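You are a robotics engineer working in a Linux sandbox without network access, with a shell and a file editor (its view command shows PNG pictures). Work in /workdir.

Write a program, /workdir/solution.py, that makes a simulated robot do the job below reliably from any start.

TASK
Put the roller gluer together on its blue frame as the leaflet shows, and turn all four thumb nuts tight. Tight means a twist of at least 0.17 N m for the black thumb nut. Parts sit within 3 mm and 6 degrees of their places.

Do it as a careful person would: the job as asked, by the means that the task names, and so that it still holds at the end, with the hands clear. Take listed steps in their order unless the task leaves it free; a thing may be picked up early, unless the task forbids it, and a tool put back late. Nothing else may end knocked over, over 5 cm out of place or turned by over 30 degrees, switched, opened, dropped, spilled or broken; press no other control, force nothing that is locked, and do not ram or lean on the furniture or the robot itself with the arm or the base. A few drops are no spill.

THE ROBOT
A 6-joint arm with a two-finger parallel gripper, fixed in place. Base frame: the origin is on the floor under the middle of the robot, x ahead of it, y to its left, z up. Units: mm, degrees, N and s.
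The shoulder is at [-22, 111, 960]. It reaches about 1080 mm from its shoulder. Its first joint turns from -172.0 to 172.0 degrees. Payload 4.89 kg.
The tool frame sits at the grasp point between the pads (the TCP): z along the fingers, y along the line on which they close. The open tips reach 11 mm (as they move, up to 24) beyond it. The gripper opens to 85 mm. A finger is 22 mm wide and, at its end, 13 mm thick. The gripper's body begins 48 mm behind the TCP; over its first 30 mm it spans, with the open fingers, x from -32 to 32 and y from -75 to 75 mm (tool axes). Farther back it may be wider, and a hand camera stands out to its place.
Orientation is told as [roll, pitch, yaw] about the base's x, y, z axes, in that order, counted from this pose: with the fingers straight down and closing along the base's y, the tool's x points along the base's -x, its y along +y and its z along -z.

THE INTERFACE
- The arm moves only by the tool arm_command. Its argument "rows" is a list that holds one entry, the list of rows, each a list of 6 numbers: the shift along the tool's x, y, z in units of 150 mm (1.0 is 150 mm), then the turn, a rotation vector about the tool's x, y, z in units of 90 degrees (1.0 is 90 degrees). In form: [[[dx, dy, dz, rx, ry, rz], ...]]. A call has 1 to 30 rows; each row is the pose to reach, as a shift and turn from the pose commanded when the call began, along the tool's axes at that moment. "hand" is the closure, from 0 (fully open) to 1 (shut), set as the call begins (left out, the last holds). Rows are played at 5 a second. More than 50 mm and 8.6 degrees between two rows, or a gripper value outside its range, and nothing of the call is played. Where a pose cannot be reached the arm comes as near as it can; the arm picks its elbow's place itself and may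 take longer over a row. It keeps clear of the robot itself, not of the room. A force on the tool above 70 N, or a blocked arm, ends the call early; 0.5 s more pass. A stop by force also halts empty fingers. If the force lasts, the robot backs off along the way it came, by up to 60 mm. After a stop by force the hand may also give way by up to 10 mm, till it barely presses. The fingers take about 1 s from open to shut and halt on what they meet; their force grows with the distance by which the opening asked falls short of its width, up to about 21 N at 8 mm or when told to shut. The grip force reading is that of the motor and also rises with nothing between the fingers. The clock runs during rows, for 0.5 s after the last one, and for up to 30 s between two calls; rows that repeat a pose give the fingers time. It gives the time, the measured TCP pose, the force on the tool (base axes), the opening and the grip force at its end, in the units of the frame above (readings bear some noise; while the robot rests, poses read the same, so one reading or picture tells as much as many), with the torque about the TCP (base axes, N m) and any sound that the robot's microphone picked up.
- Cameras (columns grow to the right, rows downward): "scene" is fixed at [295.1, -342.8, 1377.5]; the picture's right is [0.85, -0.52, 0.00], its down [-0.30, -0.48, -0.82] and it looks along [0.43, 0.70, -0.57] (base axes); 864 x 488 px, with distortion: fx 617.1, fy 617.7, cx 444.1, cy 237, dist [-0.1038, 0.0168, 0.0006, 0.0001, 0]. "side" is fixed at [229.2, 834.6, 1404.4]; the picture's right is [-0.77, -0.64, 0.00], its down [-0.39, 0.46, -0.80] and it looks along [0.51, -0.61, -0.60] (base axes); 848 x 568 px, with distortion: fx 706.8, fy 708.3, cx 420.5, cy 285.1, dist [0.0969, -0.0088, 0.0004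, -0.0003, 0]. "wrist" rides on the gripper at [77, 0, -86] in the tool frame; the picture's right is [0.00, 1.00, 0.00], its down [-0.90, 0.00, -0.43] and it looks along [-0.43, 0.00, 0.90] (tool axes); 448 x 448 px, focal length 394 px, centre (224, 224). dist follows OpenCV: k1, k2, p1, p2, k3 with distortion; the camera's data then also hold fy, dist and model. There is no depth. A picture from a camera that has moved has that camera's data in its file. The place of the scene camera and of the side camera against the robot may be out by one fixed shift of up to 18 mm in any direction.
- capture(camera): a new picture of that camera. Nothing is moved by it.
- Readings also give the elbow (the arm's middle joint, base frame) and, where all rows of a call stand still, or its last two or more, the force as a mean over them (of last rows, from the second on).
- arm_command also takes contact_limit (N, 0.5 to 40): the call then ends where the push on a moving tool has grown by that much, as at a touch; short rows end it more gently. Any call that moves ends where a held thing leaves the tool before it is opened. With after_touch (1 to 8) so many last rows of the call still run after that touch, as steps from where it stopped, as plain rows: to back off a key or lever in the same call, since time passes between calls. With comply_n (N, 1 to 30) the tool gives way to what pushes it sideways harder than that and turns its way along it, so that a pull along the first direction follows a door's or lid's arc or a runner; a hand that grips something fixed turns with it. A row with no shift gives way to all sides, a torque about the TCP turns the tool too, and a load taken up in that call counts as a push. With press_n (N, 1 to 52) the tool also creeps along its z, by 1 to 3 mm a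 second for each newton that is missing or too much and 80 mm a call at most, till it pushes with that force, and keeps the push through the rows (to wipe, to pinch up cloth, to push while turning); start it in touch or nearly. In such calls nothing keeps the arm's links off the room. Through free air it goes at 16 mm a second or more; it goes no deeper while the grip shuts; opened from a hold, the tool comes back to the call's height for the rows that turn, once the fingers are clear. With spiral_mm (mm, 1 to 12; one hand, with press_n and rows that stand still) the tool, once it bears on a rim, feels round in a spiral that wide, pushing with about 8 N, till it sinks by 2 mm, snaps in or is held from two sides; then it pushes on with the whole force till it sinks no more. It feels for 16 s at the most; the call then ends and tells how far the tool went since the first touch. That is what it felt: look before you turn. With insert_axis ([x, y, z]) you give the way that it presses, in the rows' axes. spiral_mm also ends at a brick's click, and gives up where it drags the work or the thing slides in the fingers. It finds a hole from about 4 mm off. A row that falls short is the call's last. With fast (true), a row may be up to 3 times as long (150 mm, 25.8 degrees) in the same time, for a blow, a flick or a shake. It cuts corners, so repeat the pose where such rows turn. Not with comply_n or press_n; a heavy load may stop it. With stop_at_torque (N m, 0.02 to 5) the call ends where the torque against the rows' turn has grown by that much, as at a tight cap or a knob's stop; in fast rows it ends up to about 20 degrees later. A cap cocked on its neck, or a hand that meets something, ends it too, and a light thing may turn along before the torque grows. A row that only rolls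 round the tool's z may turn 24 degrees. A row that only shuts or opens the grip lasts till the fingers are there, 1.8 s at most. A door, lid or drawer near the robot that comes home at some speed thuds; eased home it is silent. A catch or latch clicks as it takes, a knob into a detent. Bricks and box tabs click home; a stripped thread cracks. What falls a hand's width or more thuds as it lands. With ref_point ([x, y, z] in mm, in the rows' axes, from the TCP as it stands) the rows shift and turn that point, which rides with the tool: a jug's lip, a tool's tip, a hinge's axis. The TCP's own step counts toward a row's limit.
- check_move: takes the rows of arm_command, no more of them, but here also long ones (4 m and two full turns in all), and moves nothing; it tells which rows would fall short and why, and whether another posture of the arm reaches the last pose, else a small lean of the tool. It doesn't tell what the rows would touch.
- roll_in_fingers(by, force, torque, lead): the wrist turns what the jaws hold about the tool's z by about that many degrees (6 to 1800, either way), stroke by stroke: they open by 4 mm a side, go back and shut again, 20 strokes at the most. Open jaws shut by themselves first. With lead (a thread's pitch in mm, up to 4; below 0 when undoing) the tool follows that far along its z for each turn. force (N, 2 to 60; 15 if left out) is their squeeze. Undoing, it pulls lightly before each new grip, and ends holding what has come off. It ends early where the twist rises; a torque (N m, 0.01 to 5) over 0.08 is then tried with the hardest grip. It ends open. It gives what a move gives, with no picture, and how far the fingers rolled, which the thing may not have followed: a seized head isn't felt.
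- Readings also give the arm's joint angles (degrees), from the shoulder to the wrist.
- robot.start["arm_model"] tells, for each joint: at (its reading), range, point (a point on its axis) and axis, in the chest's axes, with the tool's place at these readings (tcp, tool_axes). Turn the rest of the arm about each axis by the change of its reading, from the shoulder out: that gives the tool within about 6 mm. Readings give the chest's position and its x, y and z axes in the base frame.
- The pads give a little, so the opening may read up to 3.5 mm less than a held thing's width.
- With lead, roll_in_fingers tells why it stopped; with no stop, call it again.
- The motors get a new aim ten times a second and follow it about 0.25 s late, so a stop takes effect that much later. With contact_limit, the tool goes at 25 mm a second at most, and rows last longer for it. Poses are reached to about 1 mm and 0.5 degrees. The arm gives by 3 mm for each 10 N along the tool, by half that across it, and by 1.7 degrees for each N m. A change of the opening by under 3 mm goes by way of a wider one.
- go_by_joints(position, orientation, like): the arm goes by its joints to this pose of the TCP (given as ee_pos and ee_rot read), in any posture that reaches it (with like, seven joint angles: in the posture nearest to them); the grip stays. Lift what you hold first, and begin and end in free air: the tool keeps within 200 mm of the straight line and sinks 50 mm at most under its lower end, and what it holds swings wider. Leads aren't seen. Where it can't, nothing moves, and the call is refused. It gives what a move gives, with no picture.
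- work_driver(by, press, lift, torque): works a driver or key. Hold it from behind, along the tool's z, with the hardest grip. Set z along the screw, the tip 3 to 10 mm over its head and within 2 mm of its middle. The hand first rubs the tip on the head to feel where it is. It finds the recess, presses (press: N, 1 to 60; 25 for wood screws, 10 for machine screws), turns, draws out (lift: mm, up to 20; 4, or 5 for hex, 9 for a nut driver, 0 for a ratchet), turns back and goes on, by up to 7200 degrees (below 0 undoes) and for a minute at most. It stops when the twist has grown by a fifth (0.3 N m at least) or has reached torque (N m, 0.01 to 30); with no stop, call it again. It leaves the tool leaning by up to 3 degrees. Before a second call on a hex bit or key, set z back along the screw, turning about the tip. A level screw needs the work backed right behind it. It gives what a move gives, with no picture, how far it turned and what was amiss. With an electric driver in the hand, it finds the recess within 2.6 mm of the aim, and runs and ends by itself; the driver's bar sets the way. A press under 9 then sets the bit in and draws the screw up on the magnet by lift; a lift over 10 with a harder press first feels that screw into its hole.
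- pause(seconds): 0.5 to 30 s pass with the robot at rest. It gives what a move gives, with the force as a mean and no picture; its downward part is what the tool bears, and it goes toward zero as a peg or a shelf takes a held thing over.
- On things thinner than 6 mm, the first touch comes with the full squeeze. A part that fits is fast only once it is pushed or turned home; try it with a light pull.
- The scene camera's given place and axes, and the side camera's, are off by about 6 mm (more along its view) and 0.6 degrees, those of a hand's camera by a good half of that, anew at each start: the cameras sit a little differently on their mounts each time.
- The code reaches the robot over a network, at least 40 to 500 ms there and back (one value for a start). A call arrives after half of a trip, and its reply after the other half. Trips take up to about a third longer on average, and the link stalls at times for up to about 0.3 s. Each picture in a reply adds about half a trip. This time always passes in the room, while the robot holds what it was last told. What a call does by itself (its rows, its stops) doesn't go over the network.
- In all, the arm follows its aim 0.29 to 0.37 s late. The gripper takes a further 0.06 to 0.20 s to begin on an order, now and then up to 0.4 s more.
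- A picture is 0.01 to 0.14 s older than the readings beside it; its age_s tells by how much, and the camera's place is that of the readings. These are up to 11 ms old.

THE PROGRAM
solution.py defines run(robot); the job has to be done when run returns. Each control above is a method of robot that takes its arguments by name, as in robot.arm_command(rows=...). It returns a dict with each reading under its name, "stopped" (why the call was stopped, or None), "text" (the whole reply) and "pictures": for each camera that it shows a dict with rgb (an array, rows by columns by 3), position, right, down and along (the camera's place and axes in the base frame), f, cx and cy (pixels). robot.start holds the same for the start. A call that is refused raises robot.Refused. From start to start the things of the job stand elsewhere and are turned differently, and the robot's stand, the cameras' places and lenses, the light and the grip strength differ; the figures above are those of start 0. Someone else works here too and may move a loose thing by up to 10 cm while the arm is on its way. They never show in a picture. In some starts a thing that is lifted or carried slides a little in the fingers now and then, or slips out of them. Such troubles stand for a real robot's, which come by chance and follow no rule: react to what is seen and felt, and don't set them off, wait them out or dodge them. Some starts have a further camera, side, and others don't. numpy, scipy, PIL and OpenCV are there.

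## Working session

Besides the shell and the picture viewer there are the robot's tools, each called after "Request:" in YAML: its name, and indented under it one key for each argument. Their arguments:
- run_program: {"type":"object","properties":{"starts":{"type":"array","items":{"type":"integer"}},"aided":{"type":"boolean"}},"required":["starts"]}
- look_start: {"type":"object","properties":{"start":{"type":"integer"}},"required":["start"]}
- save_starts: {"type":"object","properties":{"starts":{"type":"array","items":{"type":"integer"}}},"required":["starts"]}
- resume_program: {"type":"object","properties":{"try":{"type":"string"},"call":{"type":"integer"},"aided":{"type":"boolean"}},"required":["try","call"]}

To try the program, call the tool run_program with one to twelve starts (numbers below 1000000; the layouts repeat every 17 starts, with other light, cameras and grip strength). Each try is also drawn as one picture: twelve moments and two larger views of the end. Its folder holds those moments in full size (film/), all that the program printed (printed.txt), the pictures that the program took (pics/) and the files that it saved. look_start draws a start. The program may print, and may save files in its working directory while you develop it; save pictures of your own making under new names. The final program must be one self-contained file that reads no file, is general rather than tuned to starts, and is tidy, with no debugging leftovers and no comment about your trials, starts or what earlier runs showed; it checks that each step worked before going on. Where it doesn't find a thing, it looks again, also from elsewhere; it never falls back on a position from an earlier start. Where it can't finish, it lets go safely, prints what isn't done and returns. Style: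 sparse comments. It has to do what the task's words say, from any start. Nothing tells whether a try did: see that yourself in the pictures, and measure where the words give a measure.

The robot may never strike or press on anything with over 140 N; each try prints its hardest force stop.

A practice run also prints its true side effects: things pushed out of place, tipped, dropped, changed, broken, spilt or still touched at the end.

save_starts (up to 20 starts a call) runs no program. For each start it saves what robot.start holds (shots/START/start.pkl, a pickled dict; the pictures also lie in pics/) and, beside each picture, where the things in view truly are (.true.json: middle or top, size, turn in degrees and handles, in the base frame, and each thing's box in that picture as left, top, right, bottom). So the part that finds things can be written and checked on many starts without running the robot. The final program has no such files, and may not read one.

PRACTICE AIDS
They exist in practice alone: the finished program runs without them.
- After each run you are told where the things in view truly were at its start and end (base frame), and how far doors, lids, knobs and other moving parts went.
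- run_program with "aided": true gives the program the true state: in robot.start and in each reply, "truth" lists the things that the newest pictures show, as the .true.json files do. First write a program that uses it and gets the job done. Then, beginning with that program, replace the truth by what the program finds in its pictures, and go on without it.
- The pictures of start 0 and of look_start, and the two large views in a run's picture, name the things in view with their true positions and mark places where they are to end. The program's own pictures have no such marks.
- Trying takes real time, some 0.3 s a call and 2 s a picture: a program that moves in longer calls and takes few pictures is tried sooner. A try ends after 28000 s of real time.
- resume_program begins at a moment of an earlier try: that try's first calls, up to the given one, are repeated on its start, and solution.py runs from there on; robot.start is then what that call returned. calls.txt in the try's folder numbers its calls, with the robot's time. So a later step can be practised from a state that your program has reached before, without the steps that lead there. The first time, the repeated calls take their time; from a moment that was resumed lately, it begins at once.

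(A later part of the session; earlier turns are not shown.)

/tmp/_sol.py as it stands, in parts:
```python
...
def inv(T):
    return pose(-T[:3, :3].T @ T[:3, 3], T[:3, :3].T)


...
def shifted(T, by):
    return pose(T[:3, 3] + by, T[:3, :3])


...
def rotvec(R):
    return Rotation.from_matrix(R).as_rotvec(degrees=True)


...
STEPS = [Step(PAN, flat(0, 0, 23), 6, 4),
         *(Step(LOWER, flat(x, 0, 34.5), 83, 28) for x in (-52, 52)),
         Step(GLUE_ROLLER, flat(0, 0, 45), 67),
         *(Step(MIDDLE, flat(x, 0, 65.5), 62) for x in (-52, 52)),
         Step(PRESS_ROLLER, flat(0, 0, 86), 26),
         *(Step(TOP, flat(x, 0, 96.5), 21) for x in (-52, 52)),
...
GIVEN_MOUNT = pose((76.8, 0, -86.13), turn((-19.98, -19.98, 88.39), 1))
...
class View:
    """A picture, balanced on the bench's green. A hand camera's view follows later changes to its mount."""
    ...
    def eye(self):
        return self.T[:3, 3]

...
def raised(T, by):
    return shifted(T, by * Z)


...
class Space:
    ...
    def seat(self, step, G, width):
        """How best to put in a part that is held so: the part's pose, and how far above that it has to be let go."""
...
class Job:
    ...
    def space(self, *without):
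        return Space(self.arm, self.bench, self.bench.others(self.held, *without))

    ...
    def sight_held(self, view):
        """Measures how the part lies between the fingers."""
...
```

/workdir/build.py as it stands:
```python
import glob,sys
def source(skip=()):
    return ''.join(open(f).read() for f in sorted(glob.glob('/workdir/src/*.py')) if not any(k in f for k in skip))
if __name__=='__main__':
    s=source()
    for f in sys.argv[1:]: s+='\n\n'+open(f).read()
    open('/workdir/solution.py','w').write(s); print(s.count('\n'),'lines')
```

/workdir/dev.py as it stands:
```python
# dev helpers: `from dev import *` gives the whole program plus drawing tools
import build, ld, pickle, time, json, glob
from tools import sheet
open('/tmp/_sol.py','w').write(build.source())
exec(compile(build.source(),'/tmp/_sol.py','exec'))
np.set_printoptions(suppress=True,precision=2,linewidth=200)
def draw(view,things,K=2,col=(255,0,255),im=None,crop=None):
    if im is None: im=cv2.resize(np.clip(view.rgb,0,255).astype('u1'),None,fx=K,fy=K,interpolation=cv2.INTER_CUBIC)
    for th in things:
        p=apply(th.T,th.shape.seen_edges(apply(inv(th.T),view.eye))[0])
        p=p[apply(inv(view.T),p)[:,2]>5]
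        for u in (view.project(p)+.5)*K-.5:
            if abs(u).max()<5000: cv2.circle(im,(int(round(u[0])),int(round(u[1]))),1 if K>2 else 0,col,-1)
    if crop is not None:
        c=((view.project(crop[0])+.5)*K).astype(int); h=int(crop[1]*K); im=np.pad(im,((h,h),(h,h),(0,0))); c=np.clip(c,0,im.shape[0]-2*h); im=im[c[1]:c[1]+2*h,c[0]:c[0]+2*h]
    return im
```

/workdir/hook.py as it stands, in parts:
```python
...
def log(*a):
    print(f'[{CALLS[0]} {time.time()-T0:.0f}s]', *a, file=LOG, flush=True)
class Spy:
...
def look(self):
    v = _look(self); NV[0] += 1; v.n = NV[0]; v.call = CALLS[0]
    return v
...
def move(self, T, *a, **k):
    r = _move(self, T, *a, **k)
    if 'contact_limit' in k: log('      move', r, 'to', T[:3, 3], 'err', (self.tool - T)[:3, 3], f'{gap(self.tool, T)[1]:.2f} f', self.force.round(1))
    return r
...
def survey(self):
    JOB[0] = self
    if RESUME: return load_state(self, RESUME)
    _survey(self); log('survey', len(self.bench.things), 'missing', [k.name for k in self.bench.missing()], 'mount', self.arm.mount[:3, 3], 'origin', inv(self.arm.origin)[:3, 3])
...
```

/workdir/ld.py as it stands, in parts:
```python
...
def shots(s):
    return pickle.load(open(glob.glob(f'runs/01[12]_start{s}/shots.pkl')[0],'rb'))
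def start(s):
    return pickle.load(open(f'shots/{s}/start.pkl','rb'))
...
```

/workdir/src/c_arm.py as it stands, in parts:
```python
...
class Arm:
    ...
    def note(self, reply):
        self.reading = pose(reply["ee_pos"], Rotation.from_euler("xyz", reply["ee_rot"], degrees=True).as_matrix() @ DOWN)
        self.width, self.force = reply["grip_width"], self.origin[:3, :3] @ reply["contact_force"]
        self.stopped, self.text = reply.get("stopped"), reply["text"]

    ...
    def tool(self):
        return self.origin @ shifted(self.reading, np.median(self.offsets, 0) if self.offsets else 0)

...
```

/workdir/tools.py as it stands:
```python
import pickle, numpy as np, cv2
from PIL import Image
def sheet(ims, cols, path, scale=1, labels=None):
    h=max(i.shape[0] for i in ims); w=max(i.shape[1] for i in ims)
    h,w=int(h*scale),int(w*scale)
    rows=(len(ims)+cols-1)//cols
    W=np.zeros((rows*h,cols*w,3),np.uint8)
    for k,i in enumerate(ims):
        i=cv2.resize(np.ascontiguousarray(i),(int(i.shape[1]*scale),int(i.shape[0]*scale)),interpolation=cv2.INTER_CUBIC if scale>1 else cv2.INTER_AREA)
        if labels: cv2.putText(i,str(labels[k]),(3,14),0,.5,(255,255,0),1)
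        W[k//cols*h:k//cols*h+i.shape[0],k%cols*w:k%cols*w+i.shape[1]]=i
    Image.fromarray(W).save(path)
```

```bash
cd /workdir/runs/013_start0 && head -70 log.txt | cut -c1-420; ls | head -30; head -30 calls.txt | cut -c1-200
```

```text
[21 58s] survey 20 missing [] mount [ 74.85   1.15 -80.71] origin [674.09 256.11 740.49]
[21 71s] take <orange glue pan [-176.2   16.    12. ]> <plan c9 w70/83 G[-8.  0. 17.] t0> <step orange glue pan [ 0.  0. 23.]> .
[23 89s]    follow [11] orange glue pan True (0.82 0.91 0.87 sh1.0) d [0.54 0.25 0.  ] [ 0.   0.  -0.1]
[25 92s]    follow [12] orange glue pan True (0.84 0.74 0.89 sh1.0) d [-0.17  0.26 -0.  ] [-0.  -0.   0.1]
[25 92s]    follow [11, 12] orange glue pan True (0.83 0.83 0.88 sh1.0) d [ 0.05 -0.11  0.  ] [ 0.  -0.  -0.1]
[26 93s]       move True to [-183.56   14.72   77.08] err [ 0.11  0.43 -0.06] 0.21 f [ 0.1 -0.1 -0.5]
[27 94s]       move True to [-183.56   14.72   29.08] err [ 0.73 -1.3  -0.46] 0.44 f [ 0.8 -1.2  0.1]
[28 95s]       move True to [-183.56   14.72   29.08] err [ 0.03 -0.3  -0.36] 0.37 f [ 0.1  0.2 -0.7]
[29 96s]       move True to [-183.56   14.72   29.08] err [-0.07 -0.2   0.64] 0.44 f [-0.3 -0.2  0.8]
[30 98s]   = take True
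[30 98s] insert <step orange glue pan [ 0.  0. 23.]>
[33 108s]    held 13 True (0.92 0.70 0.94 sh0.8) d [-0.33  0.2  -0.14] [ 0.   0.8 -0.2] w 69.8 frame [0.54 0.18 0.04] 336 530
[33 108s] lower <step orange glue pan [ 0.  0. 23.]> <seat c5 up0.0>
[34 110s]       move True to [-8.69 -0.29 49.76] err [ 0.08  0.48 -0.69] 0.54 f [ 0.5 -0.8 -0.6]
[35 111s]       move True to [-8.69 -0.29 49.76] err [ 0.48 -0.92  0.4 ] 0.29 f [-0.2 -0.7 -0.8]
[36 112s]       move True to [-8.69 -0.29 49.76] err [ 0.28  0.38 -0.79] 0.20 f [ 0.6 -0.1 -0.3]
[37 114s]       move True to [-8.69 -0.29 49.76] err [-0.32 -0.42  0.3 ] 0.22 f [ 0.5 -0.8 -0.7]
[38 116s]    arm_command {'contact_limit': 4} -> clock: 99.7 | ee_pos: [675.3, 263.9, 782.5] | ee_rot: [0.3, -0.8, -89.7] | contact_force: [0.4, 0.0, 0.1] | ft_torque: [0.03, 0.01, -0.01] | grip_width: 69.8 | grasp_force: 20.1 | joint angles: [12.0, 39.1, 0.0, 93.6, 132.8, 90.9, 101.7] | elbow: [321.3, 63.6, 1288.4] | joints allow a turn about the tool's z of: [70.0, -270.0] | chest position: [-0.1, 0.2, 959.9] | che
[38 116s]       move False to [-8.69 -0.29 39.26] err [0.18 0.79 3.01] 0.20 f [0.  0.4 0.1]
[39 118s] inspect <step orange glue pan [ 0.  0. 23.]> <orange glue pan [ 0.2  0.9 24.5]>
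[42 123s]    follow [14] orange glue pan True (0.89 0.90 0.99 sh0.9) d [ 0.03 -0.64 -0.51] [-1.   0.6 -0.1]
[42 130s] take <brass lower bearing [-219.  -127.1   10.5]> <plan c5 w19/32 G[ 0.  0. 24.] t0> <step brass lower bearing [-52.    0.   34.5]> .
[44 138s]    follow [15] brass lower bearing True (0.55 0.99 0.92 sh1.0) d [-0.12 -0.07  0.  ] [-0.  -0.   0.1]
[46 141s]    follow [16] brass lower bearing True (0.75 0.92 0.77 sh1.0) d [ 0.18  0.48 -0.  ] [0.  0.  0.1]
[46 141s]    follow [15, 16] brass lower bearing True (0.66 0.94 0.91 sh1.0) d [-0.04 -0.29 -0.  ] [ 0.   0.  -0.1]
[47 142s]       move True to [-218.95 -127.01   82.46] err [-0.6  -0.21 -0.05] 0.24 f [-1.3 -0.2 -0.3]
[48 144s]       move True to [-218.95 -127.01   34.46] err [1.22 0.35 0.95] 0.15 f [-0.3 -0.3 -0.4]
[49 145s]       move True to [-218.95 -127.01   34.46] err [-0.38  0.05  0.05] 0.15 f [ 0.   0.1 -0.6]
[50 148s]   = take True
[50 148s] insert <step brass lower bearing [-52.    0.   34.5]>
[53 157s]    held 17 True (0.90 0.90 0.95 sh1.0) d [-0.35  0.24  0.32] [ 0.1 -0.8 -0.1] w 19.3 frame [ 0.25 -0.01  0.05] 384 497
[53 157s] lower <step brass lower bearing [-52.    0.   34.5]> <seat c6 up25.1>
[54 159s]       move True to [-51.69   0.18 143.92] err [ 0.46 -1.25 -0.58] 0.27 f [-0.6 -0.6 -1.4]
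[55 161s]       move True to [-51.69   0.18 143.92] err [0.16 0.45 0.02] 0.37 f [-0.6  0.  -1.4]
[56 162s]       move True to [-51.69   0.18 143.92] err [ 0.06  0.45 -0.38] 0.42 f [ 0.3 -0.1 -1. ]
[57 163s]       move True to [-51.69   0.18 143.92] err [0.16 0.45 0.42] 0.50 f [-1.   0.3 -1.6]
[58 165s]    arm_command {'contact_limit': 4} -> clock: 141.0 | ee_pos: [675.1, 306.8, 878.0] | ee_rot: [0.4, 1.2, 0.2] | contact_force: [-0.2, -0.1, -1.1] | ft_torque: [-0.02, -0.04, 0.0] | grip_width: 19.3 | grasp_force: 20.5 | joint angles: [15.0, 33.7, 0.0, 85.6, 118.3, 89.3, 14.8] | elbow: [285.3, 69.4, 1314.3] | joints allow a turn about the tool's z of: [160.0, -190.0] | chest position: [-0.1, 0.2, 959.9] | ch
[58 165s]       move False to [-51.69   0.18  83.05] err [ 0.26  0.06 54.7 ] 0.45 f [ 0.1 -0.2 -1.1]
[59 169s]       move True to [-50.79   0.18 143.92] err [-0.74 -0.55 -0.28] 0.36 f [-0.7 -0.1  0.3]
[60 170s]       move True to [-50.79   0.18 143.92] err [0.66 0.55 0.13] 0.43 f [ 0.5  0.1 -0.2]
[61 172s]       move True to [-50.79   0.18 143.92] err [ 0.26 -0.65  0.02] 0.37 f [ 0.9  0.  -2. ]
[62 174s]       move True to [-50.79   0.18 143.92] err [-0.64 -0.35 -0.58] 0.36 f [-0.6 -0.9 -1.2]
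[63 179s]       move True to [-50.79   0.18  83.05] err [-0.42 -0.06  1.4 ] 0.44 f [ 0.5 -0.1 -1.1]
[64 181s] inspect <step brass lower bearing [-52.    0.   34.5]> <brass lower bearing [-51.5   0.   35.9]>
[67 185s]    follow [18] brass lower bearing False (0.18 0.96 0.99 sh0.3) (0.17 0.92 0.99 sh0.3) d [0. 0. 0.] [0. 0. 0.]
[67 185s] lose <brass lower bearing [-51.5   0.   35.9]>
[70 202s] take <brass lower bearing [-75.1 252.3  10.5]> <plan c19 w19/32 G[  0. -14.  24.] t0> <step brass lower bearing [-52.    0.   34.5]> .
[72 211s]    follow [20] brass lower bearing True (0.95 0.98 0.99 sh1.0) d [0.13 0.02 0.  ] [-0. -0.  0.]
[74 214s]    follow [21] brass lower bearing True (0.65 0.99 0.56 sh1.0) d [0.35 0.03 0.  ] [-0.  0. -0.]
[74 214s]    follow [20, 21] brass lower bearing True (0.79 0.99 0.78 sh1.0) d [-0.14 -0.02  0.  ] [ 0.  0. -0.]
[75 216s]       move True to [-59.08 247.56  82.46] err [-0.04  0.35 -0.86] 0.38 f [-0.3 -0.3 -0.3]
[76 217s]       move True to [-60.76 252.14  34.46] err [ 0.65  0.23 -0.36] 0.38 f [ 0.2 -0.7 -0. ]
[77 218s]       move True to [-60.76 252.14  34.46] err [-0.34  0.83 -0.46] 0.45 f [ 0.7 -0.2 -0. ]
[78 219s]       move True to [-60.76 252.14  34.46] err [ 0.05 -0.67  0.74] 0.26 f [0.1 0.3 0.7]
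[79 222s]   = take True
[79 222s] insert <step brass lower bearing [-52.    0.   34.5]>
[82 232s]    held 22 True (0.88 0.90 0.99 sh1.0) d [-0.28  0.27  0.19] [ 0.1 -0.6  0.2] w 19.2 frame [ 0.19 -0.03  0.02] 344 483
[82 232s] lower <step brass lower bearing [-52.    0.   34.5]> <seat c5 up23.7>
[83 233s]       move True to [-51.81  14.03 145.26] err [-0.44  0.98  0.7 ] 0.22 f [-0.1 -0.1 -1.4]
[84 236s]       move True to [-51.81  14.03 145.26] err [-0.04 -0.42  0.1 ] 0.63 f [-0.3  0.2 -1.7]
[85 237s]       move True to [-51.81  14.03 145.26] err [ 0.46  0.38 -0.2 ] 0.15 f [ 0.2  0.  -1. ]
[86 239s]       move True to [-51.81  14.03 145.26] err [-0.04 -0.32  0.4 ] 0.15 f [-0.4 -0.1 -1.9]
[87 243s]       move True to [-51.81  14.03  82.96] err [-0.21  0.77 -0.  ] 0.41 f [ 0.3 -0.2 -1.8]
[88 244s] inspect <step brass lower bearing [-52.    0.   34.5]> <brass lower bearing [-52.1   0.7  34.5]>
[91 249s]    follow [23] brass lower bearing False (0.08 0.75 0.99 sh0.3) (0.49 0.58 0.94 sh0.4) d [0. 0. 0.] [0. 0. 0.]
[91 249s] lose <brass lower bearing [-52.1   0.7  34.5]>
[97 280s] take <brass lower bearing [-51.2   9.9  51.1]> <plan c41 w19/32 G[  0. -16.  27.] t30> <step brass lower bearing [-52.    0.   34.5]> .
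[99 296s]    follow [26] brass lower bearing True (0.50 0.82 0.99 sh0.6) (0.79 0.86 0.99 sh0.8) d [-0.05 -9.09 -0.14] [ 6.3 -0.3 -2.3]
[101 301s]    follow [27] brass lower bearing True (0.76 0.78 0.99 sh0.8) d [ 0.45  0.67 -0.38] [ 2.2 -2.3  1.4]
[101 301s]    follow [26, 27] brass lower bearing True (0.76 0.86 0.99 sh0.8) d [-0.27  0.07 -0.68] [ 0.8  0.4 -0.3]
calls.txt
film
film.png
log.txt
o011.jpg
o012.jpg
o013.jpg
o014.jpg
o015.jpg
o016.jpg
o017.jpg
o018.jpg
o020.jpg
o021.jpg
o022.jpg
o023.jpg
o026.jpg
o027.jpg
o028.jpg
o029.jpg
o030.jpg
o031.jpg
o032.jpg
o033.jpg
o036.jpg
o037.jpg
o038.jpg
o039.jpg
o040.jpg
o041.jpg
1 4.2 s arm_command
2 4.4 s capture
3 6.5 s arm_command
4 6.7 s capture
5 11.1 s arm_command
6 11.2 s capture
7 14.6 s arm_command
8 14.8 s capture
9 21.8 s arm_command
10 24.5 s arm_command
11 24.8 s capture
12 30.6 s arm_command
13 30.9 s capture
14 33.2 s arm_command
15 33.4 s capture
16 35.7 s arm_command
17 36.0 s capture
18 38.3 s arm_command
19 38.5 s capture
20 40.8 s arm_command
21 41.0 s capture
22 73.9 s arm_command
23 74.1 s capture
24 76.4 s arm_command
25 76.6 s capture
26 78.3 s arm_command
27 81.3 s arm_command
28 82.5 s arm_command
29 83.6 s arm_command
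30 85.8 s arm_command
```

View /workdir/runs/013_start0/film.png

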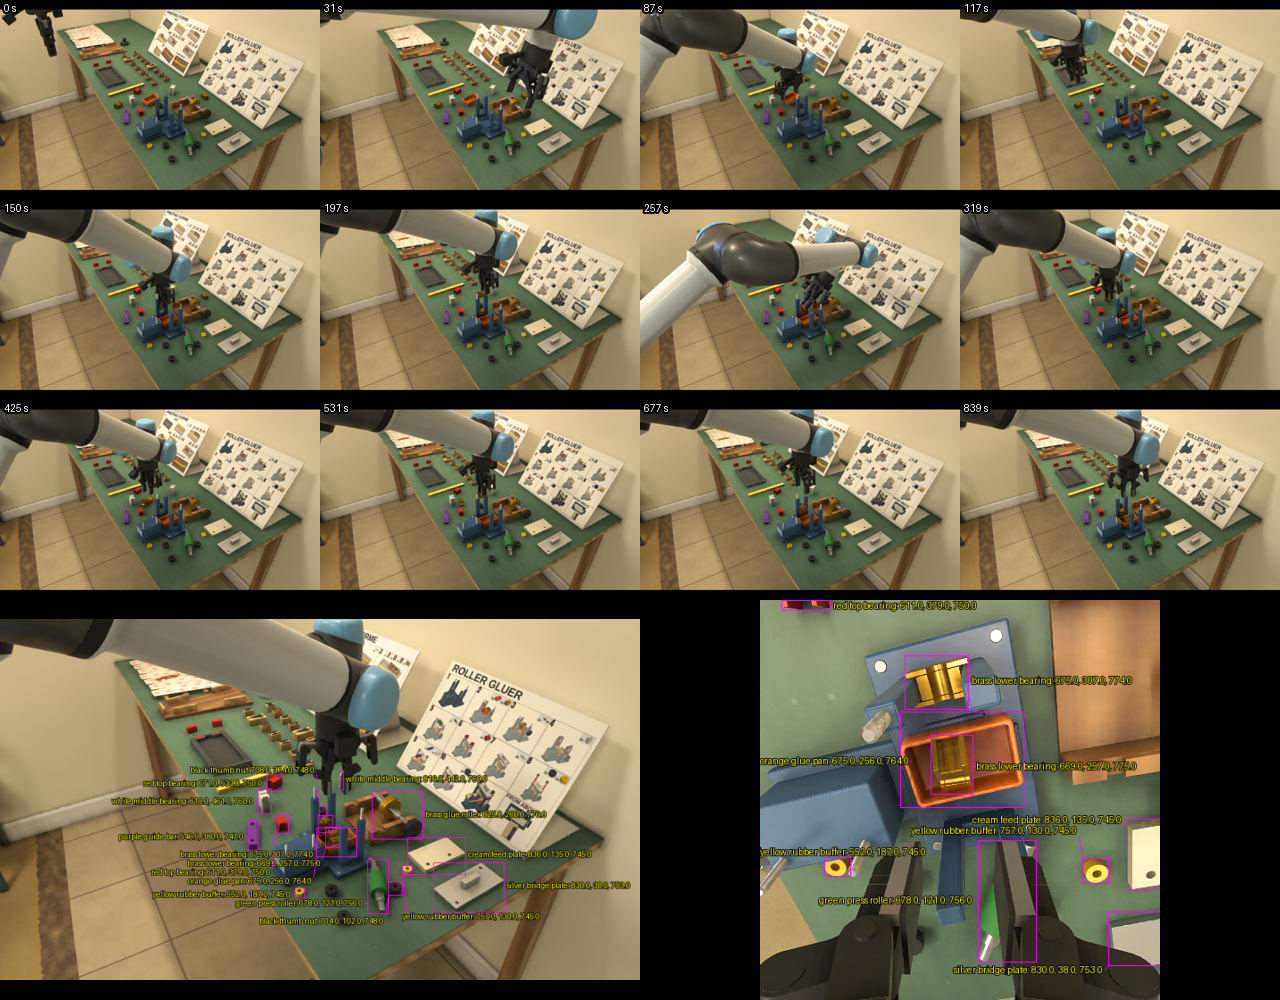

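```bash
cd /workdir && cat > exp1.py <<'E'
RESUME='/workdir/runs/013_start0/state0050.pkl'
def run(robot):
    r = Spy(robot); r.start = dict(pickle.load(open('/workdir/shots/0/start.pkl', 'rb')), **robot.start)
    job=Job(r); job.survey(); arm=job.arm; arm.note(robot.pause(seconds=.5))
    job.sight_held(arm.look()); step=STEPS[1]; seat=job.space().seat(step,inv(job.hold),20.7); G=inv(job.hold)
    A=arm.tool; cum=np.zeros(3)
    def go(tag,d,n=1,rest=1,**k):
        nonlocal cum
        d=np.array(d,float); rows=[list(d*(i+1)/n/150)+[0,0,0] for i in range(n)]; rows+=rows[-1:]*rest
        t=time.time(); rep=robot.arm_command(rows=[[[float(v) for v in x] for x in rows]],**k); arm.note(rep); cum=cum+d
        e=inv(A)@arm.tool; log(tag,d,'err',e[:3,3]-cum,rotvec(e[:3,:3]),rep['clock'],f'{time.time()-t:.1f}')
    for i in range(8): go('cl',(0,0,-4*(-1)**i),contact_limit=5)
    for i in range(8): go('plain',(0,0,-4*(-1)**i))
    for i in range(4): go('still',(0,0,0))
    for i in range(6): go('lat',(.3,.3,0),contact_limit=5)
    for i in range(6): go('latplain',(-.3,-.3,0))
    for i in range(4): go('cl-long',(0,0,-30*(-1)**i),6,contact_limit=5)
    for i in range(4): go('plain-long',(0,0,-30*(-1)**i),6)
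    for off in ((1.3,0),(0,1.3),(-1.2,-1.2)):
        place=shifted(seat.place,(*off,0)); arm.move(raised(place,step.entry+5)@G,10)
        arm.move(raised(place,step.entry-4)@G,3,contact_limit=3)
        t=time.time(); rep=robot.arm_command(rows=[[[0.]*6]*2],press_n=4,spiral_mm=3); arm.note(rep)
        log('spiral',off,(arm.tool@job.hold)[:3,3],time.time()-t,rep['clock'],rep['text'][-500:].replace('\n',' | '))
        arm.move(raised(arm.tool,step.entry+8+34.5-(arm.tool@job.hold)[2,3]),10)
        job.sight_held(arm.look())
E
python build.py hook.py exp1.py; grep -n "^38 \|^58 " runs/013_start0/calls.txt; sed -i "s/r\['text'\].replace('\\\\n', ' | ')\[:600\]/r.get('stopped'), ' | '.join(l for l in r['text'].split('\\\\n') if not l.startswith(('clock','ee_','joint','elbow','chest','contact_f','ft_','grip_w','grasp_f')))[:500]/" hook.py; grep -n "startswith" hook.py | cut -c1-200; python build.py hook.py exp1.py
```

```text
1600 lines
38:38 99.7 s arm_command
58:58 141.0 s arm_command
18:                log('  ', k, {a: b for a, b in kw.items() if a != 'rows'}, '->', r.get('stopped'), ' | '.join(l for l in r['text'].split('\n') if not l.startswith(('clock','ee_','joint','elbow','ch
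1600 lines
```

Request:
resume_program:
  try: "013_start0"
  call: 52
  aided: true

```text
start 0: the program ran to its end; ended at 242 s after 57 calls; force stops 0; side effects: gluer lower is still touched; picture: runs/014_start0/film.png
truly, at the start (base frame, mm): brass lower bearing middle [927.0, 330.0, 750.0], turned 179.0 degrees; brass lower bearing middle [548.0, 474.0, 750.0], turned 107.0 degrees; white middle bearing middle [610.0, 461.0, 760.0], turned 171.0 degrees; white middle bearing middle [816.0, 442.0, 760.0], turned 128.0 degrees; red top bearing middle [611.0, 379.0, 750.0], turned -11.0 degrees; red top bearing middle [671.0, 533.0, 750.0], turned 111.0 degrees; orange glue pan middle [691.0, 431.0, 752.0], turned -78.0 degrees; brass glue roller middle [825.0, 266.0, 776.0], turned -93.0 degrees; green press roller middle [678.0, 121.0, 756.0], turned 62.0 degrees; silver bridge plate middle [830.0, 38.0, 753.0], turned 1.0 degrees; yellow rubber buffer middle [552.0, 187.0, 745.0], turned -122.0 degrees; yellow rubber buffer middle [757.0, 130.0, 745.0], turned 97.0 degrees; cream feed plate middle [836.0, 135.0, 745.0], turned -92.0 degrees; purple guide bar middle [546.0, 380.0, 747.0], turned 156.0 degrees; black thumb nut middle [704.0, 102.0, 748.0], turned 46.0 degrees; black thumb nut middle [708.0, 374.0, 748.0], turned 97.0 degrees
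truly, at the end (base frame, mm): brass lower bearing middle [927.0, 330.0, 750.0], turned 179.0 degrees; brass lower bearing middle [674.0, 306.0, 866.0], turned 90.0 degrees; white middle bearing middle [610.0, 461.0, 760.0], turned 171.0 degrees; white middle bearing middle [816.0, 442.0, 760.0], turned 128.0 degrees; red top bearing middle [611.0, 379.0, 750.0], turned -11.0 degrees; red top bearing middle [671.0, 533.0, 750.0], turned 111.0 degrees; orange glue pan middle [675.0, 254.0, 764.0], turned -90.0 degrees; brass glue roller middle [825.0, 266.0, 776.0], turned -93.0 degrees; green press roller middle [678.0, 121.0, 756.0], turned 62.0 degrees; silver bridge plate middle [830.0, 38.0, 753.0], turned 1.0 degrees; yellow rubber buffer middle [552.0, 187.0, 745.0], turned -122.0 degrees; yellow rubber buffer middle [757.0, 130.0, 745.0], turned 97.0 degrees; cream feed plate middle [836.0, 135.0, 745.0], turned -92.0 degrees; purple guide bar middle [546.0, 380.0, 747.0], turned 156.0 degrees; black thumb nut middle [704.0, 102.0, 748.0], turned 46.0 degrees; black thumb nut middle [708.0, 374.0, 748.0], turned 97.0 degrees
```

```bash
cd /workdir/runs/014_start0 && cat log.txt | cut -c1-600
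```

```text
[51 99s]    held 17 True (0.64 0.49 0.87 sh1.0) (0.88 0.89 0.99 sh1.0) d [-1.19  0.23  6.7 ] [-0.1 -1.8 -0.2] w 19.0 frame [ 0.29 -0.13  0.04] 398 513
[51 102s] cl [ 0.  0. -4.] err [ 0.34 -1.01  0.31] [0. 0. 0.] 135.5 2.6
[51 103s] cl [0. 0. 4.] err [ 0.6  -1.    0.61] [0. 0. 0.] 136.7 1.7
[51 105s] cl [ 0.  0. -4.] err [ 0.44 -0.91  0.81] [0. 0. 0.] 137.9 1.5
[51 107s] cl [0. 0. 4.] err [ 0.5  -0.9   0.41] [0. 0. 0.] 139.1 1.6
[51 109s] cl [ 0.  0. -4.] err [ 0.55 -1.01 -0.49] [0. 0. 0.] 140.3 2.6
[51 111s] cl [0. 0. 4.] err [ 0.6  -0.9   0.31] [0. 0. 0.] 141.5 1.8
[51 113s] cl [ 0.  0. -4.] err [ 0.54 -0.91  0.41] [0. 0. 0.] 142.7 1.7
[51 114s] cl [0. 0. 4.] err [ 0.3  -0.9   0.21] [0. 0. 0.] 143.8 1.5
[51 116s] plain [ 0.  0. -4.] err [ 0.23 -0.81  1.51] [0. 0. 0.] 145.0 1.5
[51 117s] plain [0. 0. 4.] err [ 0.79 -1.49  1.11] [0. 0. 0.] 146.2 1.5
[51 119s] plain [ 0.  0. -4.] err [ 1.03 -1.71  1.12] [0. 0. 0.] 147.4 1.7
[51 122s] plain [0. 0. 4.] err [ 0.9  -1.8   0.72] [0. 0. 0.] 148.6 2.6
[51 123s] plain [ 0.  0. -4.] err [ 0.94 -1.61  0.92] [0. 0. 0.] 149.8 1.7
[51 125s] plain [0. 0. 4.] err [ 0.9  -1.7   0.32] [0. 0. 0.] 150.9 1.7
[51 127s] plain [ 0.  0. -4.] err [ 0.63 -1.61  1.21] [0. 0. 0.] 152.1 1.7
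[51 128s] plain [0. 0. 4.] err [ 0.6  -1.4   0.61] [0. 0. 0.] 153.3 1.5
[51 130s] still [0. 0. 0.] err [ 0.6  -1.4   0.61] [0. 0. 0.] 154.5 1.5
[51 132s] still [0. 0. 0.] err [ 0.6  -1.4   0.61] [0. 0. 0.] 155.7 1.8
[51 134s] still [0. 0. 0.] err [ 0.6  -1.4   0.61] [0. 0. 0.] 156.9 2.5
[51 136s] still [0. 0. 0.] err [ 0.6  -1.4   0.61] [0. 0. 0.] 158.1 1.6
[51 137s] lat [0.3 0.3 0. ] err [ 0.89 -1.4   0.82] [0. 0. 0.] 159.2 1.5
[51 139s] lat [0.3 0.3 0. ] err [ 0.59 -1.7   0.82] [0. 0. 0.] 160.4 1.5
[51 140s] lat [0.3 0.3 0. ] err [ 1.   -0.7   0.12] [0. 0. 0.] 161.6 1.7
[51 142s] lat [0.3 0.3 0. ] err [ 0.6  -1.    0.12] [0. 0. 0.] 162.8 1.7
[51 144s] lat [0.3 0.3 0. ] err [ 0.3  -1.3   0.12] [0. 0. 0.] 164.0 1.6
[51 145s] lat [0.3 0.3 0. ] err [ 0.8  -1.4   0.13] [0. 0. 0.] 165.2 1.7
[51 148s] latplain [-0.3 -0.3  0. ] err [ 0.29 -1.39  0.62] [0. 0. 0.] 166.3 2.4
[51 149s] latplain [-0.3 -0.3  0. ] err [ 0.59 -1.09  0.62] [0. 0. 0.] 167.5 1.6
[51 151s] latplain [-0.3 -0.3  0. ] err [ 0.89 -0.79  0.62] [0. 0. 0.] 168.7 1.7
[51 153s] latplain [-0.3 -0.3  0. ] err [ 1.19 -0.49  0.62] [0. 0. 0.] 169.9 1.6
[51 155s] latplain [-0.3 -0.3  0. ] err [ 0.9  -1.6   0.12] [0. 0. 0.] 171.1 1.9
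[51 156s] latplain [-0.3 -0.3  0. ] err [ 1.2  -1.2   0.42] [0. 0. 0.] 172.3 1.5
[51 159s] cl-long [  0.   0. -30.] err [ 1.31 -1.2   0.52] [0. 0. 0.] 174.5 2.8
[51 163s] cl-long [ 0.  0. 30.] err [ 1.79 -0.79  0.82] [0. 0. 0.] 176.6 3.9
[51 166s] cl-long [  0.   0. -30.] err [ 1.21 -1.9   0.82] [0. 0. 0.] 178.8 3.4
[51 169s] cl-long [ 0.  0. 30.] err [ 0.4  -1.4  -0.09] [0. 0. 0.] 181.0 3.1
[51 173s] plain-long [  0.   0. -30.] err [ 0.8  -1.5   1.61] [0. 0. 0.] 183.2 3.2
[51 176s] plain-long [ 0.  0. 30.] err [ 0.1  -1.3   0.61] [0. 0. 0.] 185.4 3.1
[51 179s] plain-long [  0.   0. -30.] err [ 0.92 -1.8   0.01] [0. 0. 0.] 187.6 3.8
[51 183s] plain-long [ 0.  0. 30.] err [ 1.   -1.1   0.31] [0. 0. 0.] 189.7 3.1
[53 187s]       move True to [-50.51  -0.05 143.33] err [-0.41  0.95  0.22] 0.48 f [-1.5 -0.6 -0.3]
[53 208s] spiral (1.3, 0) [-51.29   0.7   81.22] 21.254921197891235 205.3 clock: 205.3 | ee_pos: [675.4, 306.3, 851.3] | ee_rot: [0.3, 1.8, 0.1] | contact_force: [4.2, 1.1, 0.9] | mean force: [2.17, 2.79, 0.26] | ft_torque: [0.05, -0.13, -0.05] | grip_width: 19.0 | grasp_force: 20.7 | joint angles: [15.0, 35.8, 0.0, 86.3, 120.5, 89.3, 14.9] | elbow: [298.6, 70.0, 1304.5] | joints allow a turn about the tool's z of: [160.0, -190.0] | chest position: [-0.0, 0.2, 959.9] | chest axes: [[1.0, 0.0, -0.0001], [0.0, 1.0, 0.0], [0.0001, 0.0, 1.0]]
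[55 214s]    held 18 True (0.89 0.90 0.96 sh1.0) d [-0.03 -0.01  0.02] [ 0.1 -0.  -0. ] w 19.0 frame [ 0.32 -0.03  0.03] 449 572
[57 220s]       move True to [-51.81   1.25 143.33] err [0.4  0.55 0.42] 0.52 f [ 0.4 -0.5 -1.6]
[57 239s] spiral (0, 1.3) [-51.1    0.81  49.9 ] 19.0995135307312 223.7 clock: 223.7 | ee_pos: [675.6, 306.4, 820.0] | ee_rot: [-0.2, 2.1, 0.1] | contact_force: [4.1, -0.4, 1.5] | mean force: [2.04, 0.15, -0.51] | ft_torque: [0.03, -0.13, 0.01] | grip_width: 19.0 | grasp_force: 20.9 | joint angles: [15.1, 38.4, 0.0, 87.1, 123.5, 89.6, 15.0] | elbow: [313.9, 76.7, 1288.7] | joints allow a turn about the tool's z of: [160.0, -190.0] | chest position: [-0.1, 0.2, 959.9] | chest axes: [[1.0, 0.0, 0.0], [0.0, 1.0, 0.0], [0.0, 0.0, 1.0]]
[59 246s]    held 19 True (0.90 0.87 0.99 sh1.0) d [-0.    0.   -0.04] [ 0.1 -0.1  0.1] w 19.0 frame [ 0.27 -0.09  0.04] 440 578
[61 252s]    arm_command {'contact_limit': 3} -> stopped in row 4: the force on the tool changed by as much as was asked; the commanded pose now lies on the row's line, as far along as the tool got stopped in row 4: the force on the tool changed by as much as was asked; the commanded pose now lies on the row's line, as far along as the tool got
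[61 252s]       move False to [-53.01  -1.25 143.33] err [0.88 1.25 0.72] 0.28 f [-0.4  1.6  0.4]
[61 264s] spiral (-1.2, -1.2) [-51.66   0.62  55.03] 12.210388422012329 239.2 clock: 239.2 | ee_pos: [675.2, 307.1, 825.1] | ee_rot: [-0.5, 1.7, -0.2] | contact_force: [0.0, -0.5, -1.8] | mean force: [0.65, -0.22, -0.78] | ft_torque: [0.01, 0.0, 0.02] | grip_width: 19.0 | grasp_force: 20.6 | joint angles: [15.3, 37.9, 0.0, 87.1, 123.3, 90.0, 15.5] | elbow: [311.5, 76.2, 1293.4] | joints allow a turn about the tool's z of: [160.0, -190.0] | the tool went since the first touch: [0.3, -0.2, -58.8] | chest position: [-0.1, 0.2, 959.9] | chest axes: [[1.0, 0.0, 0.0], [0.0, 1.0, 0.0], [0.0, 0.0, 1.0
[63 270s]    held 20 True (0.90 0.88 0.99 sh1.0) d [ 0.01 -0.02 -0.02] [ 0.  -0.   0.1] w 19.0 frame [ 0.02 -0.14  0.02] 462 591
```

```bash
cd /workdir && python - <<'E'
from tools import *
ims=[np.array(Image.open(f))[150:896,100:800] for f in ['runs/013_start0/o013.jpg','runs/013_start0/o017.jpg','runs/014_start0/o018.jpg']]+[np.array(Image.open(f))[100:846,100:800] for f in ['runs/013_start0/o016.jpg','runs/013_start0/o018.jpg','runs/013_start0/o014.jpg']]
sheet(ims,3,'pics/a.png',.95)
E
```

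```text
(no output)
```

View /workdir/pics/a.png

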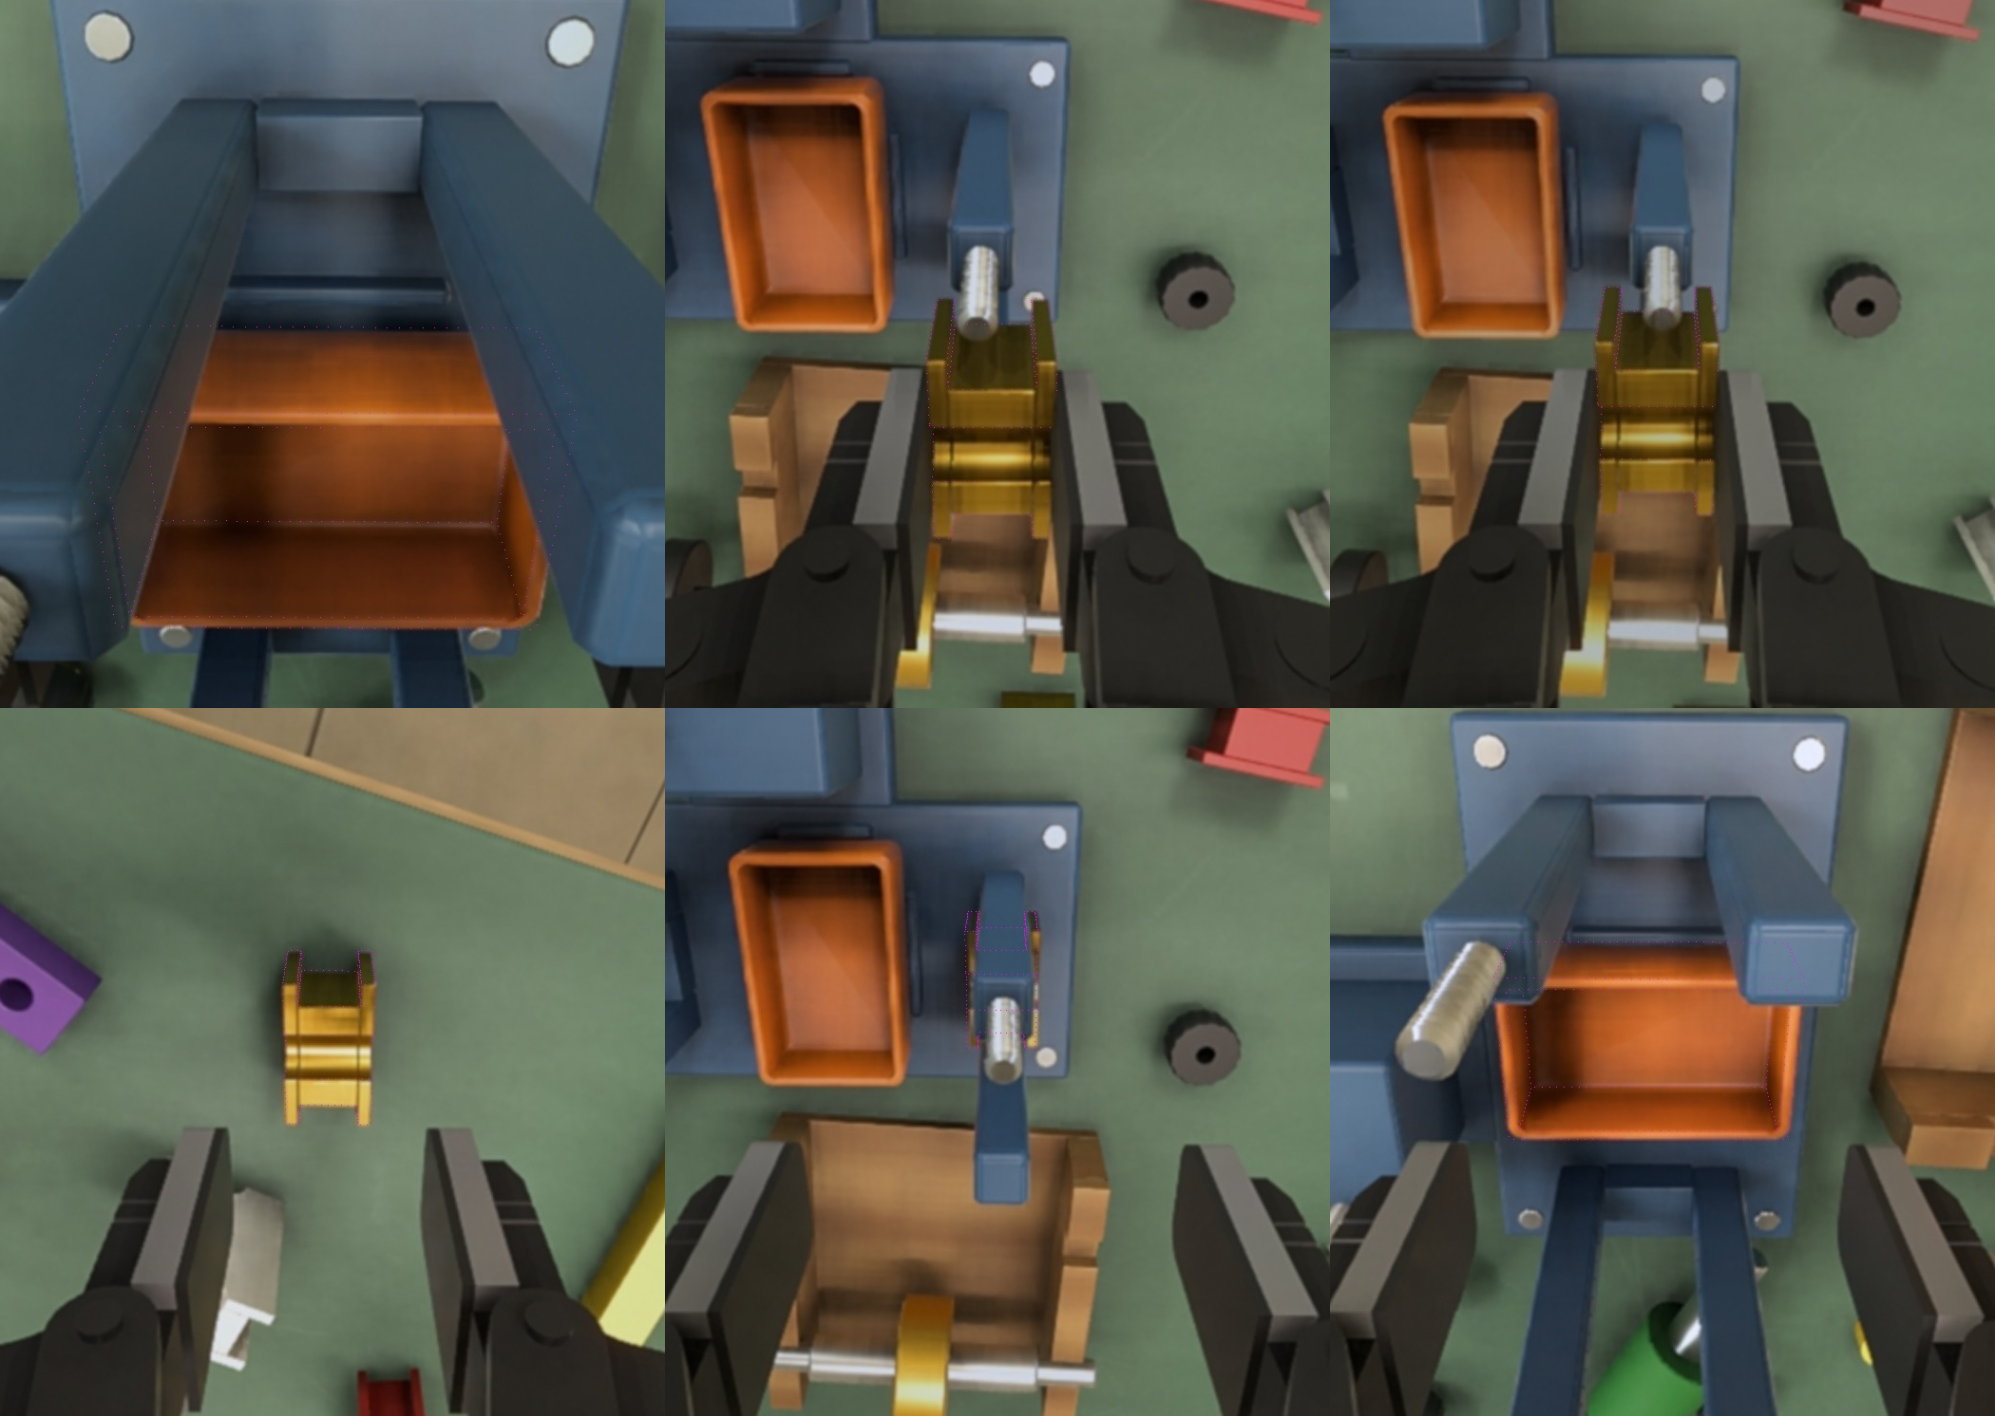

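```bash
cd /workdir && cat > t8.py <<'E'
from dev import *
for s in (0,1,2,3):
    out=[]
    for n,p,T,w in ld.shots(s):
        v=View(p,np.eye(4),GIVEN_MOUNT,w); out.append(np.r_[rotvec(T[:3,:3].T@v.tool[:3,:3]),(v.tool-T)[:3,3]])
    out=np.array(out); print(s,out.mean(0),out.std(0))
print(p['right'],p['position'])
E
python t8.py; grep -h "move" runs/013_start0/log.txt | awk '{for(i=1;i<=NF;i++) if($i=="f") printf "%s ", $(i-1)}' | cut -c1-900; cat runs/013_start0/log.txt | sed -n 70,130p | grep -v move | cut -c1-220
```

```text
0 [-0.02  0.02 -0.04 -0.59  0.68  0.26] [0.05 0.06 0.04 0.13 0.15 0.18]
1 [0.   0.01 0.02 0.56 0.43 0.35] [0.03 0.05 0.04 0.12 0.15 0.12]
2 [-0.02  0.01 -0.07 -0.58 -0.08  0.23] [0.05 0.05 0.03 0.12 0.09 0.11]
3 [-0.01  0.01  0.02 -0.82  0.01  0.29] [0.02 0.04 0.05 0.17 0.17 0.2 ]
[-0.33  0.94 -0.05] [ 692.6  348.7 1103.7]
0.21 0.44 0.37 0.44 0.54 0.29 0.20 0.22 0.20 0.24 0.15 0.15 0.27 0.37 0.42 0.50 0.45 0.36 0.43 0.37 0.36 0.44 0.38 0.38 0.45 0.26 0.22 0.63 0.15 0.15 0.41 0.18 0.09 0.42 0.09 1.06 1.06 0.97 0.93 0.30 0.28 0.25 0.51 0.39 0.35 0.27 0.55 0.22 0.41 0.22 0.23 0.23 0.35 0.23 0.08 0.51 0.08 0.08 0.08 0.42 0.15 0.24 0.29 0.50 0.28 0.53 0.36 0.46 0.46 0.22 0.34 0.44 0.30 0.37 0.21 0.21 0.03 0.32 0.32 0.35 0.44 0.31 0.32 0.44 0.32 0.33 0.41 0.24 0.29 0.30 0.32 0.32 0.39 0.39 0.48 0.26 0.29 0.27 0.26 0.26 0.48 0.48 0.23 0.55 0.23 0.27 0.33 0.33 0.19 0.56 0.38 0.29 0.14 0.14 0.14 0.37 0.48 0.14 0.14 0.19 0.14 0.60 0.48 0.14 0.19 0.14 0.14 0.37 0.14 0.37 0.60 0.25 0.25 0.19 0.28 0.40 0.32 0.34 0.25 0.25 0.30 0.34 0.36 0.21 0.21 0.13 
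[101 301s]    follow [26, 27] brass lower bearing True (0.76 0.86 0.99 sh0.8) d [-0.27  0.07 -0.68] [ 0.8  0.4 -0.3]
[106 308s]   = take True
[106 308s] insert <step brass lower bearing [-52.    0.   34.5]>
[109 319s]    held 28 True (0.55 0.67 0.69 sh0.9) d [-0.57 -0.04 -0.06] [0.2 0.  0.2] w 19.3 frame [ 0.22 -0.01  0.04] 261 329
[109 319s] lower <step brass lower bearing [-52.    0.   34.5]> <seat c23 up21.2>
[110 321s]    arm_command {'contact_limit': 5} -> clock: 265.0 | ee_pos: [665.3, 306.5, 891.7] | ee_rot: [0.4, -25.9, 0.0] | contact_force: [0.3, 0.1, -1.2] | ft_torque: [-0.02, -0.02, -0.04] | grip_width: 19.3 | grasp_f
[111 324s]    arm_command {'contact_limit': 4} -> clock: 266.7 | ee_pos: [665.3, 306.1, 881.4] | ee_rot: [0.4, -25.9, 0.0] | contact_force: [-1.2, 0.4, -0.7] | ft_torque: [0.04, 0.0, 0.0] | grip_width: 19.3 | grasp_force
[112 325s]    arm_command {'contact_limit': 5} -> clock: 267.9 | ee_pos: [665.5, 306.3, 883.0] | ee_rot: [0.3, -25.8, 0.0] | contact_force: [2.0, -0.6, -0.4] | ft_torque: [-0.02, -0.05, -0.01] | grip_width: 19.3 | grasp_
[113 328s]    arm_command {'contact_limit': 4} -> clock: 269.1 | ee_pos: [665.1, 306.3, 882.3] | ee_rot: [0.3, -25.8, 0.2] | contact_force: [3.4, 0.3, -0.5] | ft_torque: [0.01, -0.09, -0.02] | grip_width: 19.3 | grasp_fo
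[114 330s]    arm_command {'contact_limit': 5} -> clock: 270.4 | ee_pos: [664.8, 307.0, 882.2] | ee_rot: [0.4, -25.1, 0.1] | contact_force: [2.4, 0.1, -1.8] | ft_torque: [0.0, -0.05, 0.01] | grip_width: 19.3 | grasp_forc
[115 333s]    arm_command {'contact_limit': 4} -> clock: 271.8 | ee_pos: [664.7, 306.7, 876.9] | ee_rot: [0.2, -24.9, 0.1] | contact_force: [2.4, -1.0, 0.0] | ft_torque: [0.01, -0.04, 0.0] | grip_width: 19.3 | grasp_forc
[116 335s]    arm_command {'contact_limit': 5} -> clock: 273.0 | ee_pos: [664.4, 306.9, 877.5] | ee_rot: [0.3, -25.0, 0.1] | contact_force: [1.0, 1.3, -1.0] | ft_torque: [-0.02, -0.01, 0.02] | grip_width: 19.3 | grasp_fo
[117 337s]    arm_command {'contact_limit': 4} -> clock: 274.1 | ee_pos: [664.6, 306.7, 877.4] | ee_rot: [0.6, -24.5, 0.4] | contact_force: [0.6, 0.6, -0.7] | ft_torque: [0.0, -0.03, 0.01] | grip_width: 19.3 | grasp_forc
[118 339s]    arm_command {'contact_limit': 5} -> clock: 275.3 | ee_pos: [664.4, 306.5, 877.5] | ee_rot: [0.6, -24.7, 0.4] | contact_force: [0.6, -0.4, -0.9] | ft_torque: [-0.01, -0.01, -0.01] | grip_width: 19.3 | grasp_
[119 340s]    arm_command {'contact_limit': 4} -> clock: 276.5 | ee_pos: [664.4, 307.0, 877.4] | ee_rot: [0.5, -25.0, 0.5] | contact_force: [0.5, 0.2, -0.4] | ft_torque: [0.03, 0.03, -0.01] | grip_width: 19.3 | grasp_for
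[119 340s] lay_down
[122 356s]    arm_command {'contact_limit': 3} -> clock: 288.3 | ee_pos: [658.7, 426.5, 785.1] | ee_rot: [0.6, -24.9, 20.1] | contact_force: [-0.8, -0.4, -0.7] | ft_torque: [0.02, 0.03, 0.02] | grip_width: 19.3 | grasp_f
[123 366s] take <brass lower bearing [-176.    -3.4   17.6]> <plan c5 w19/32 G[ 0.  0. 24.] t0> <step brass lower bearing [-52.    0.   34.5]> .
[126 375s]    follow [29] brass lower bearing True (0.38 0.60 0.80 sh1.0) (0.83 1.00 0.99 sh1.0) d [-4.18  9.94 -3.33] [ 0.7 -0.5  0.5]
[128 378s]    follow [30] brass lower bearing True (0.76 0.97 0.77 sh1.0) d [-0.57  1.72 -3.73] [-0.6  0.3  0. ]
[130 382s]    follow [31] brass lower bearing True (0.72 0.94 0.74 sh1.0) d [ 0.38 -0.31  0.  ] [-0.  -0.  -0.3]
[130 382s]    follow [30, 31] brass lower bearing True (0.70 0.96 0.74 sh1.0) d [-0.15  0.02  0.  ] [-0.  -0.   0.1]
[135 389s]   = take True
[135 389s] insert <step brass lower bearing [-52.    0.   34.5]>
[138 399s]    held 32 True (0.91 0.92 0.94 sh1.0) d [-0.32  0.2   0.3 ] [ 0.1 -0.9 -0.2] w 19.1 frame [ 0.47 -0.03  0.04] 405 523
[138 399s] lower <step brass lower bearing [-52.    0.   34.5]> <seat c5 up24.5>
[140 403s]    arm_command {'contact_limit': 4} -> clock: 326.3 | ee_pos: [675.6, 307.1, 877.8] | ee_rot: [-0.1, 0.7, -0.1] | contact_force: [0.6, 0.5, -0.6] | ft_torque: [0.02, -0.03, 0.02] | grip_width: 19.1 | grasp_for
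[144 413s] inspect <step brass lower bearing [-52.    0.   34.5]> <brass lower bearing [-51.3   0.2  34.3]>
[147 417s]    follow [33] brass lower bearing False (-0.02 0.71 0.99 sh0.3) (0.30 0.77 0.95 sh0.3) d [0. 0. 0.] [0. 0. 0.]
[147 417s] lose <brass lower bearing [-51.3   0.2  34.3]>
[153 451s] take <brass lower bearing [-52.7   7.1  49.9]> <plan c40 w19/32 G[ 0. 13. 27.] t25> <step brass lower bearing [-52.    0.   34.5]> .
[155 466s]    follow [36] brass lower bearing True (0.56 0.75 0.99 sh0.7) (0.78 0.89 0.99 sh0.8) d [ 0.95 -5.24  0.82] [ 3.7 -2.6 -1.9]
[157 473s]    follow [37] brass lower bearing True (0.57 0.79 0.99 sh0.8) (0.69 0.78 0.99 sh0.8) d [ 0.51 -2.61  1.3 ] [ 3.2 -4.   0.4]
[160 480s]    follow [38] brass lower bearing True (0.66 0.83 0.99 sh0.8) (0.74 0.76 0.99 sh0.8) d [-0.52 -0.26 -0.49] [-0.3  1.   1. ]
[160 481s]    follow [37, 38] brass lower bearing True (0.67 0.81 0.99 sh0.8) (0.64 0.75 0.99 sh0.8) d [ 0.1  -0.15 -2.25] [-0.1  0.1  0.3]
```

```bash
cd /workdir && ls runs/013_start0/state* | head -8; python - <<'E'
from dev import *
for f in sorted(glob.glob('runs/013_start0/state*'))[4:8]:
    d=pickle.load(open(f,'rb')); print(f,[(T[:3,3].round(1),rotvec(T[:3,:3]).round(),ft) for n,T,ft in d['things'] if n and 'lower' in n])
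E
```

```text
runs/013_start0/state0021.pkl
runs/013_start0/state0030.pkl
runs/013_start0/state0042.pkl
runs/013_start0/state0050.pkl
runs/013_start0/state0067.pkl
runs/013_start0/state0079.pkl
runs/013_start0/state0091.pkl
runs/013_start0/state0106.pkl
runs/013_start0/state0067.pkl [(array([-75.1, 252.3,  10.5]), array([ 0., -0., 89.]), False)]
runs/013_start0/state0079.pkl [(array([-74.8, 252.4,  10.5]), array([ 0.,  0., 89.]), False), (array([-52.5,   4.7,  10.5]), array([-0.,  0.,  0.]), False)]
runs/013_start0/state0091.pkl [(array([-52.5,   4.7,  10.5]), array([-0.,  0.,  0.]), False)]
runs/013_start0/state0106.pkl [(array([-52.5,   4.7,  10.5]), array([-0.,  0.,  0.]), False), (array([-51. ,   1.5,  49.9]), array([-67.,  -0.,  -1.]), False)]
```

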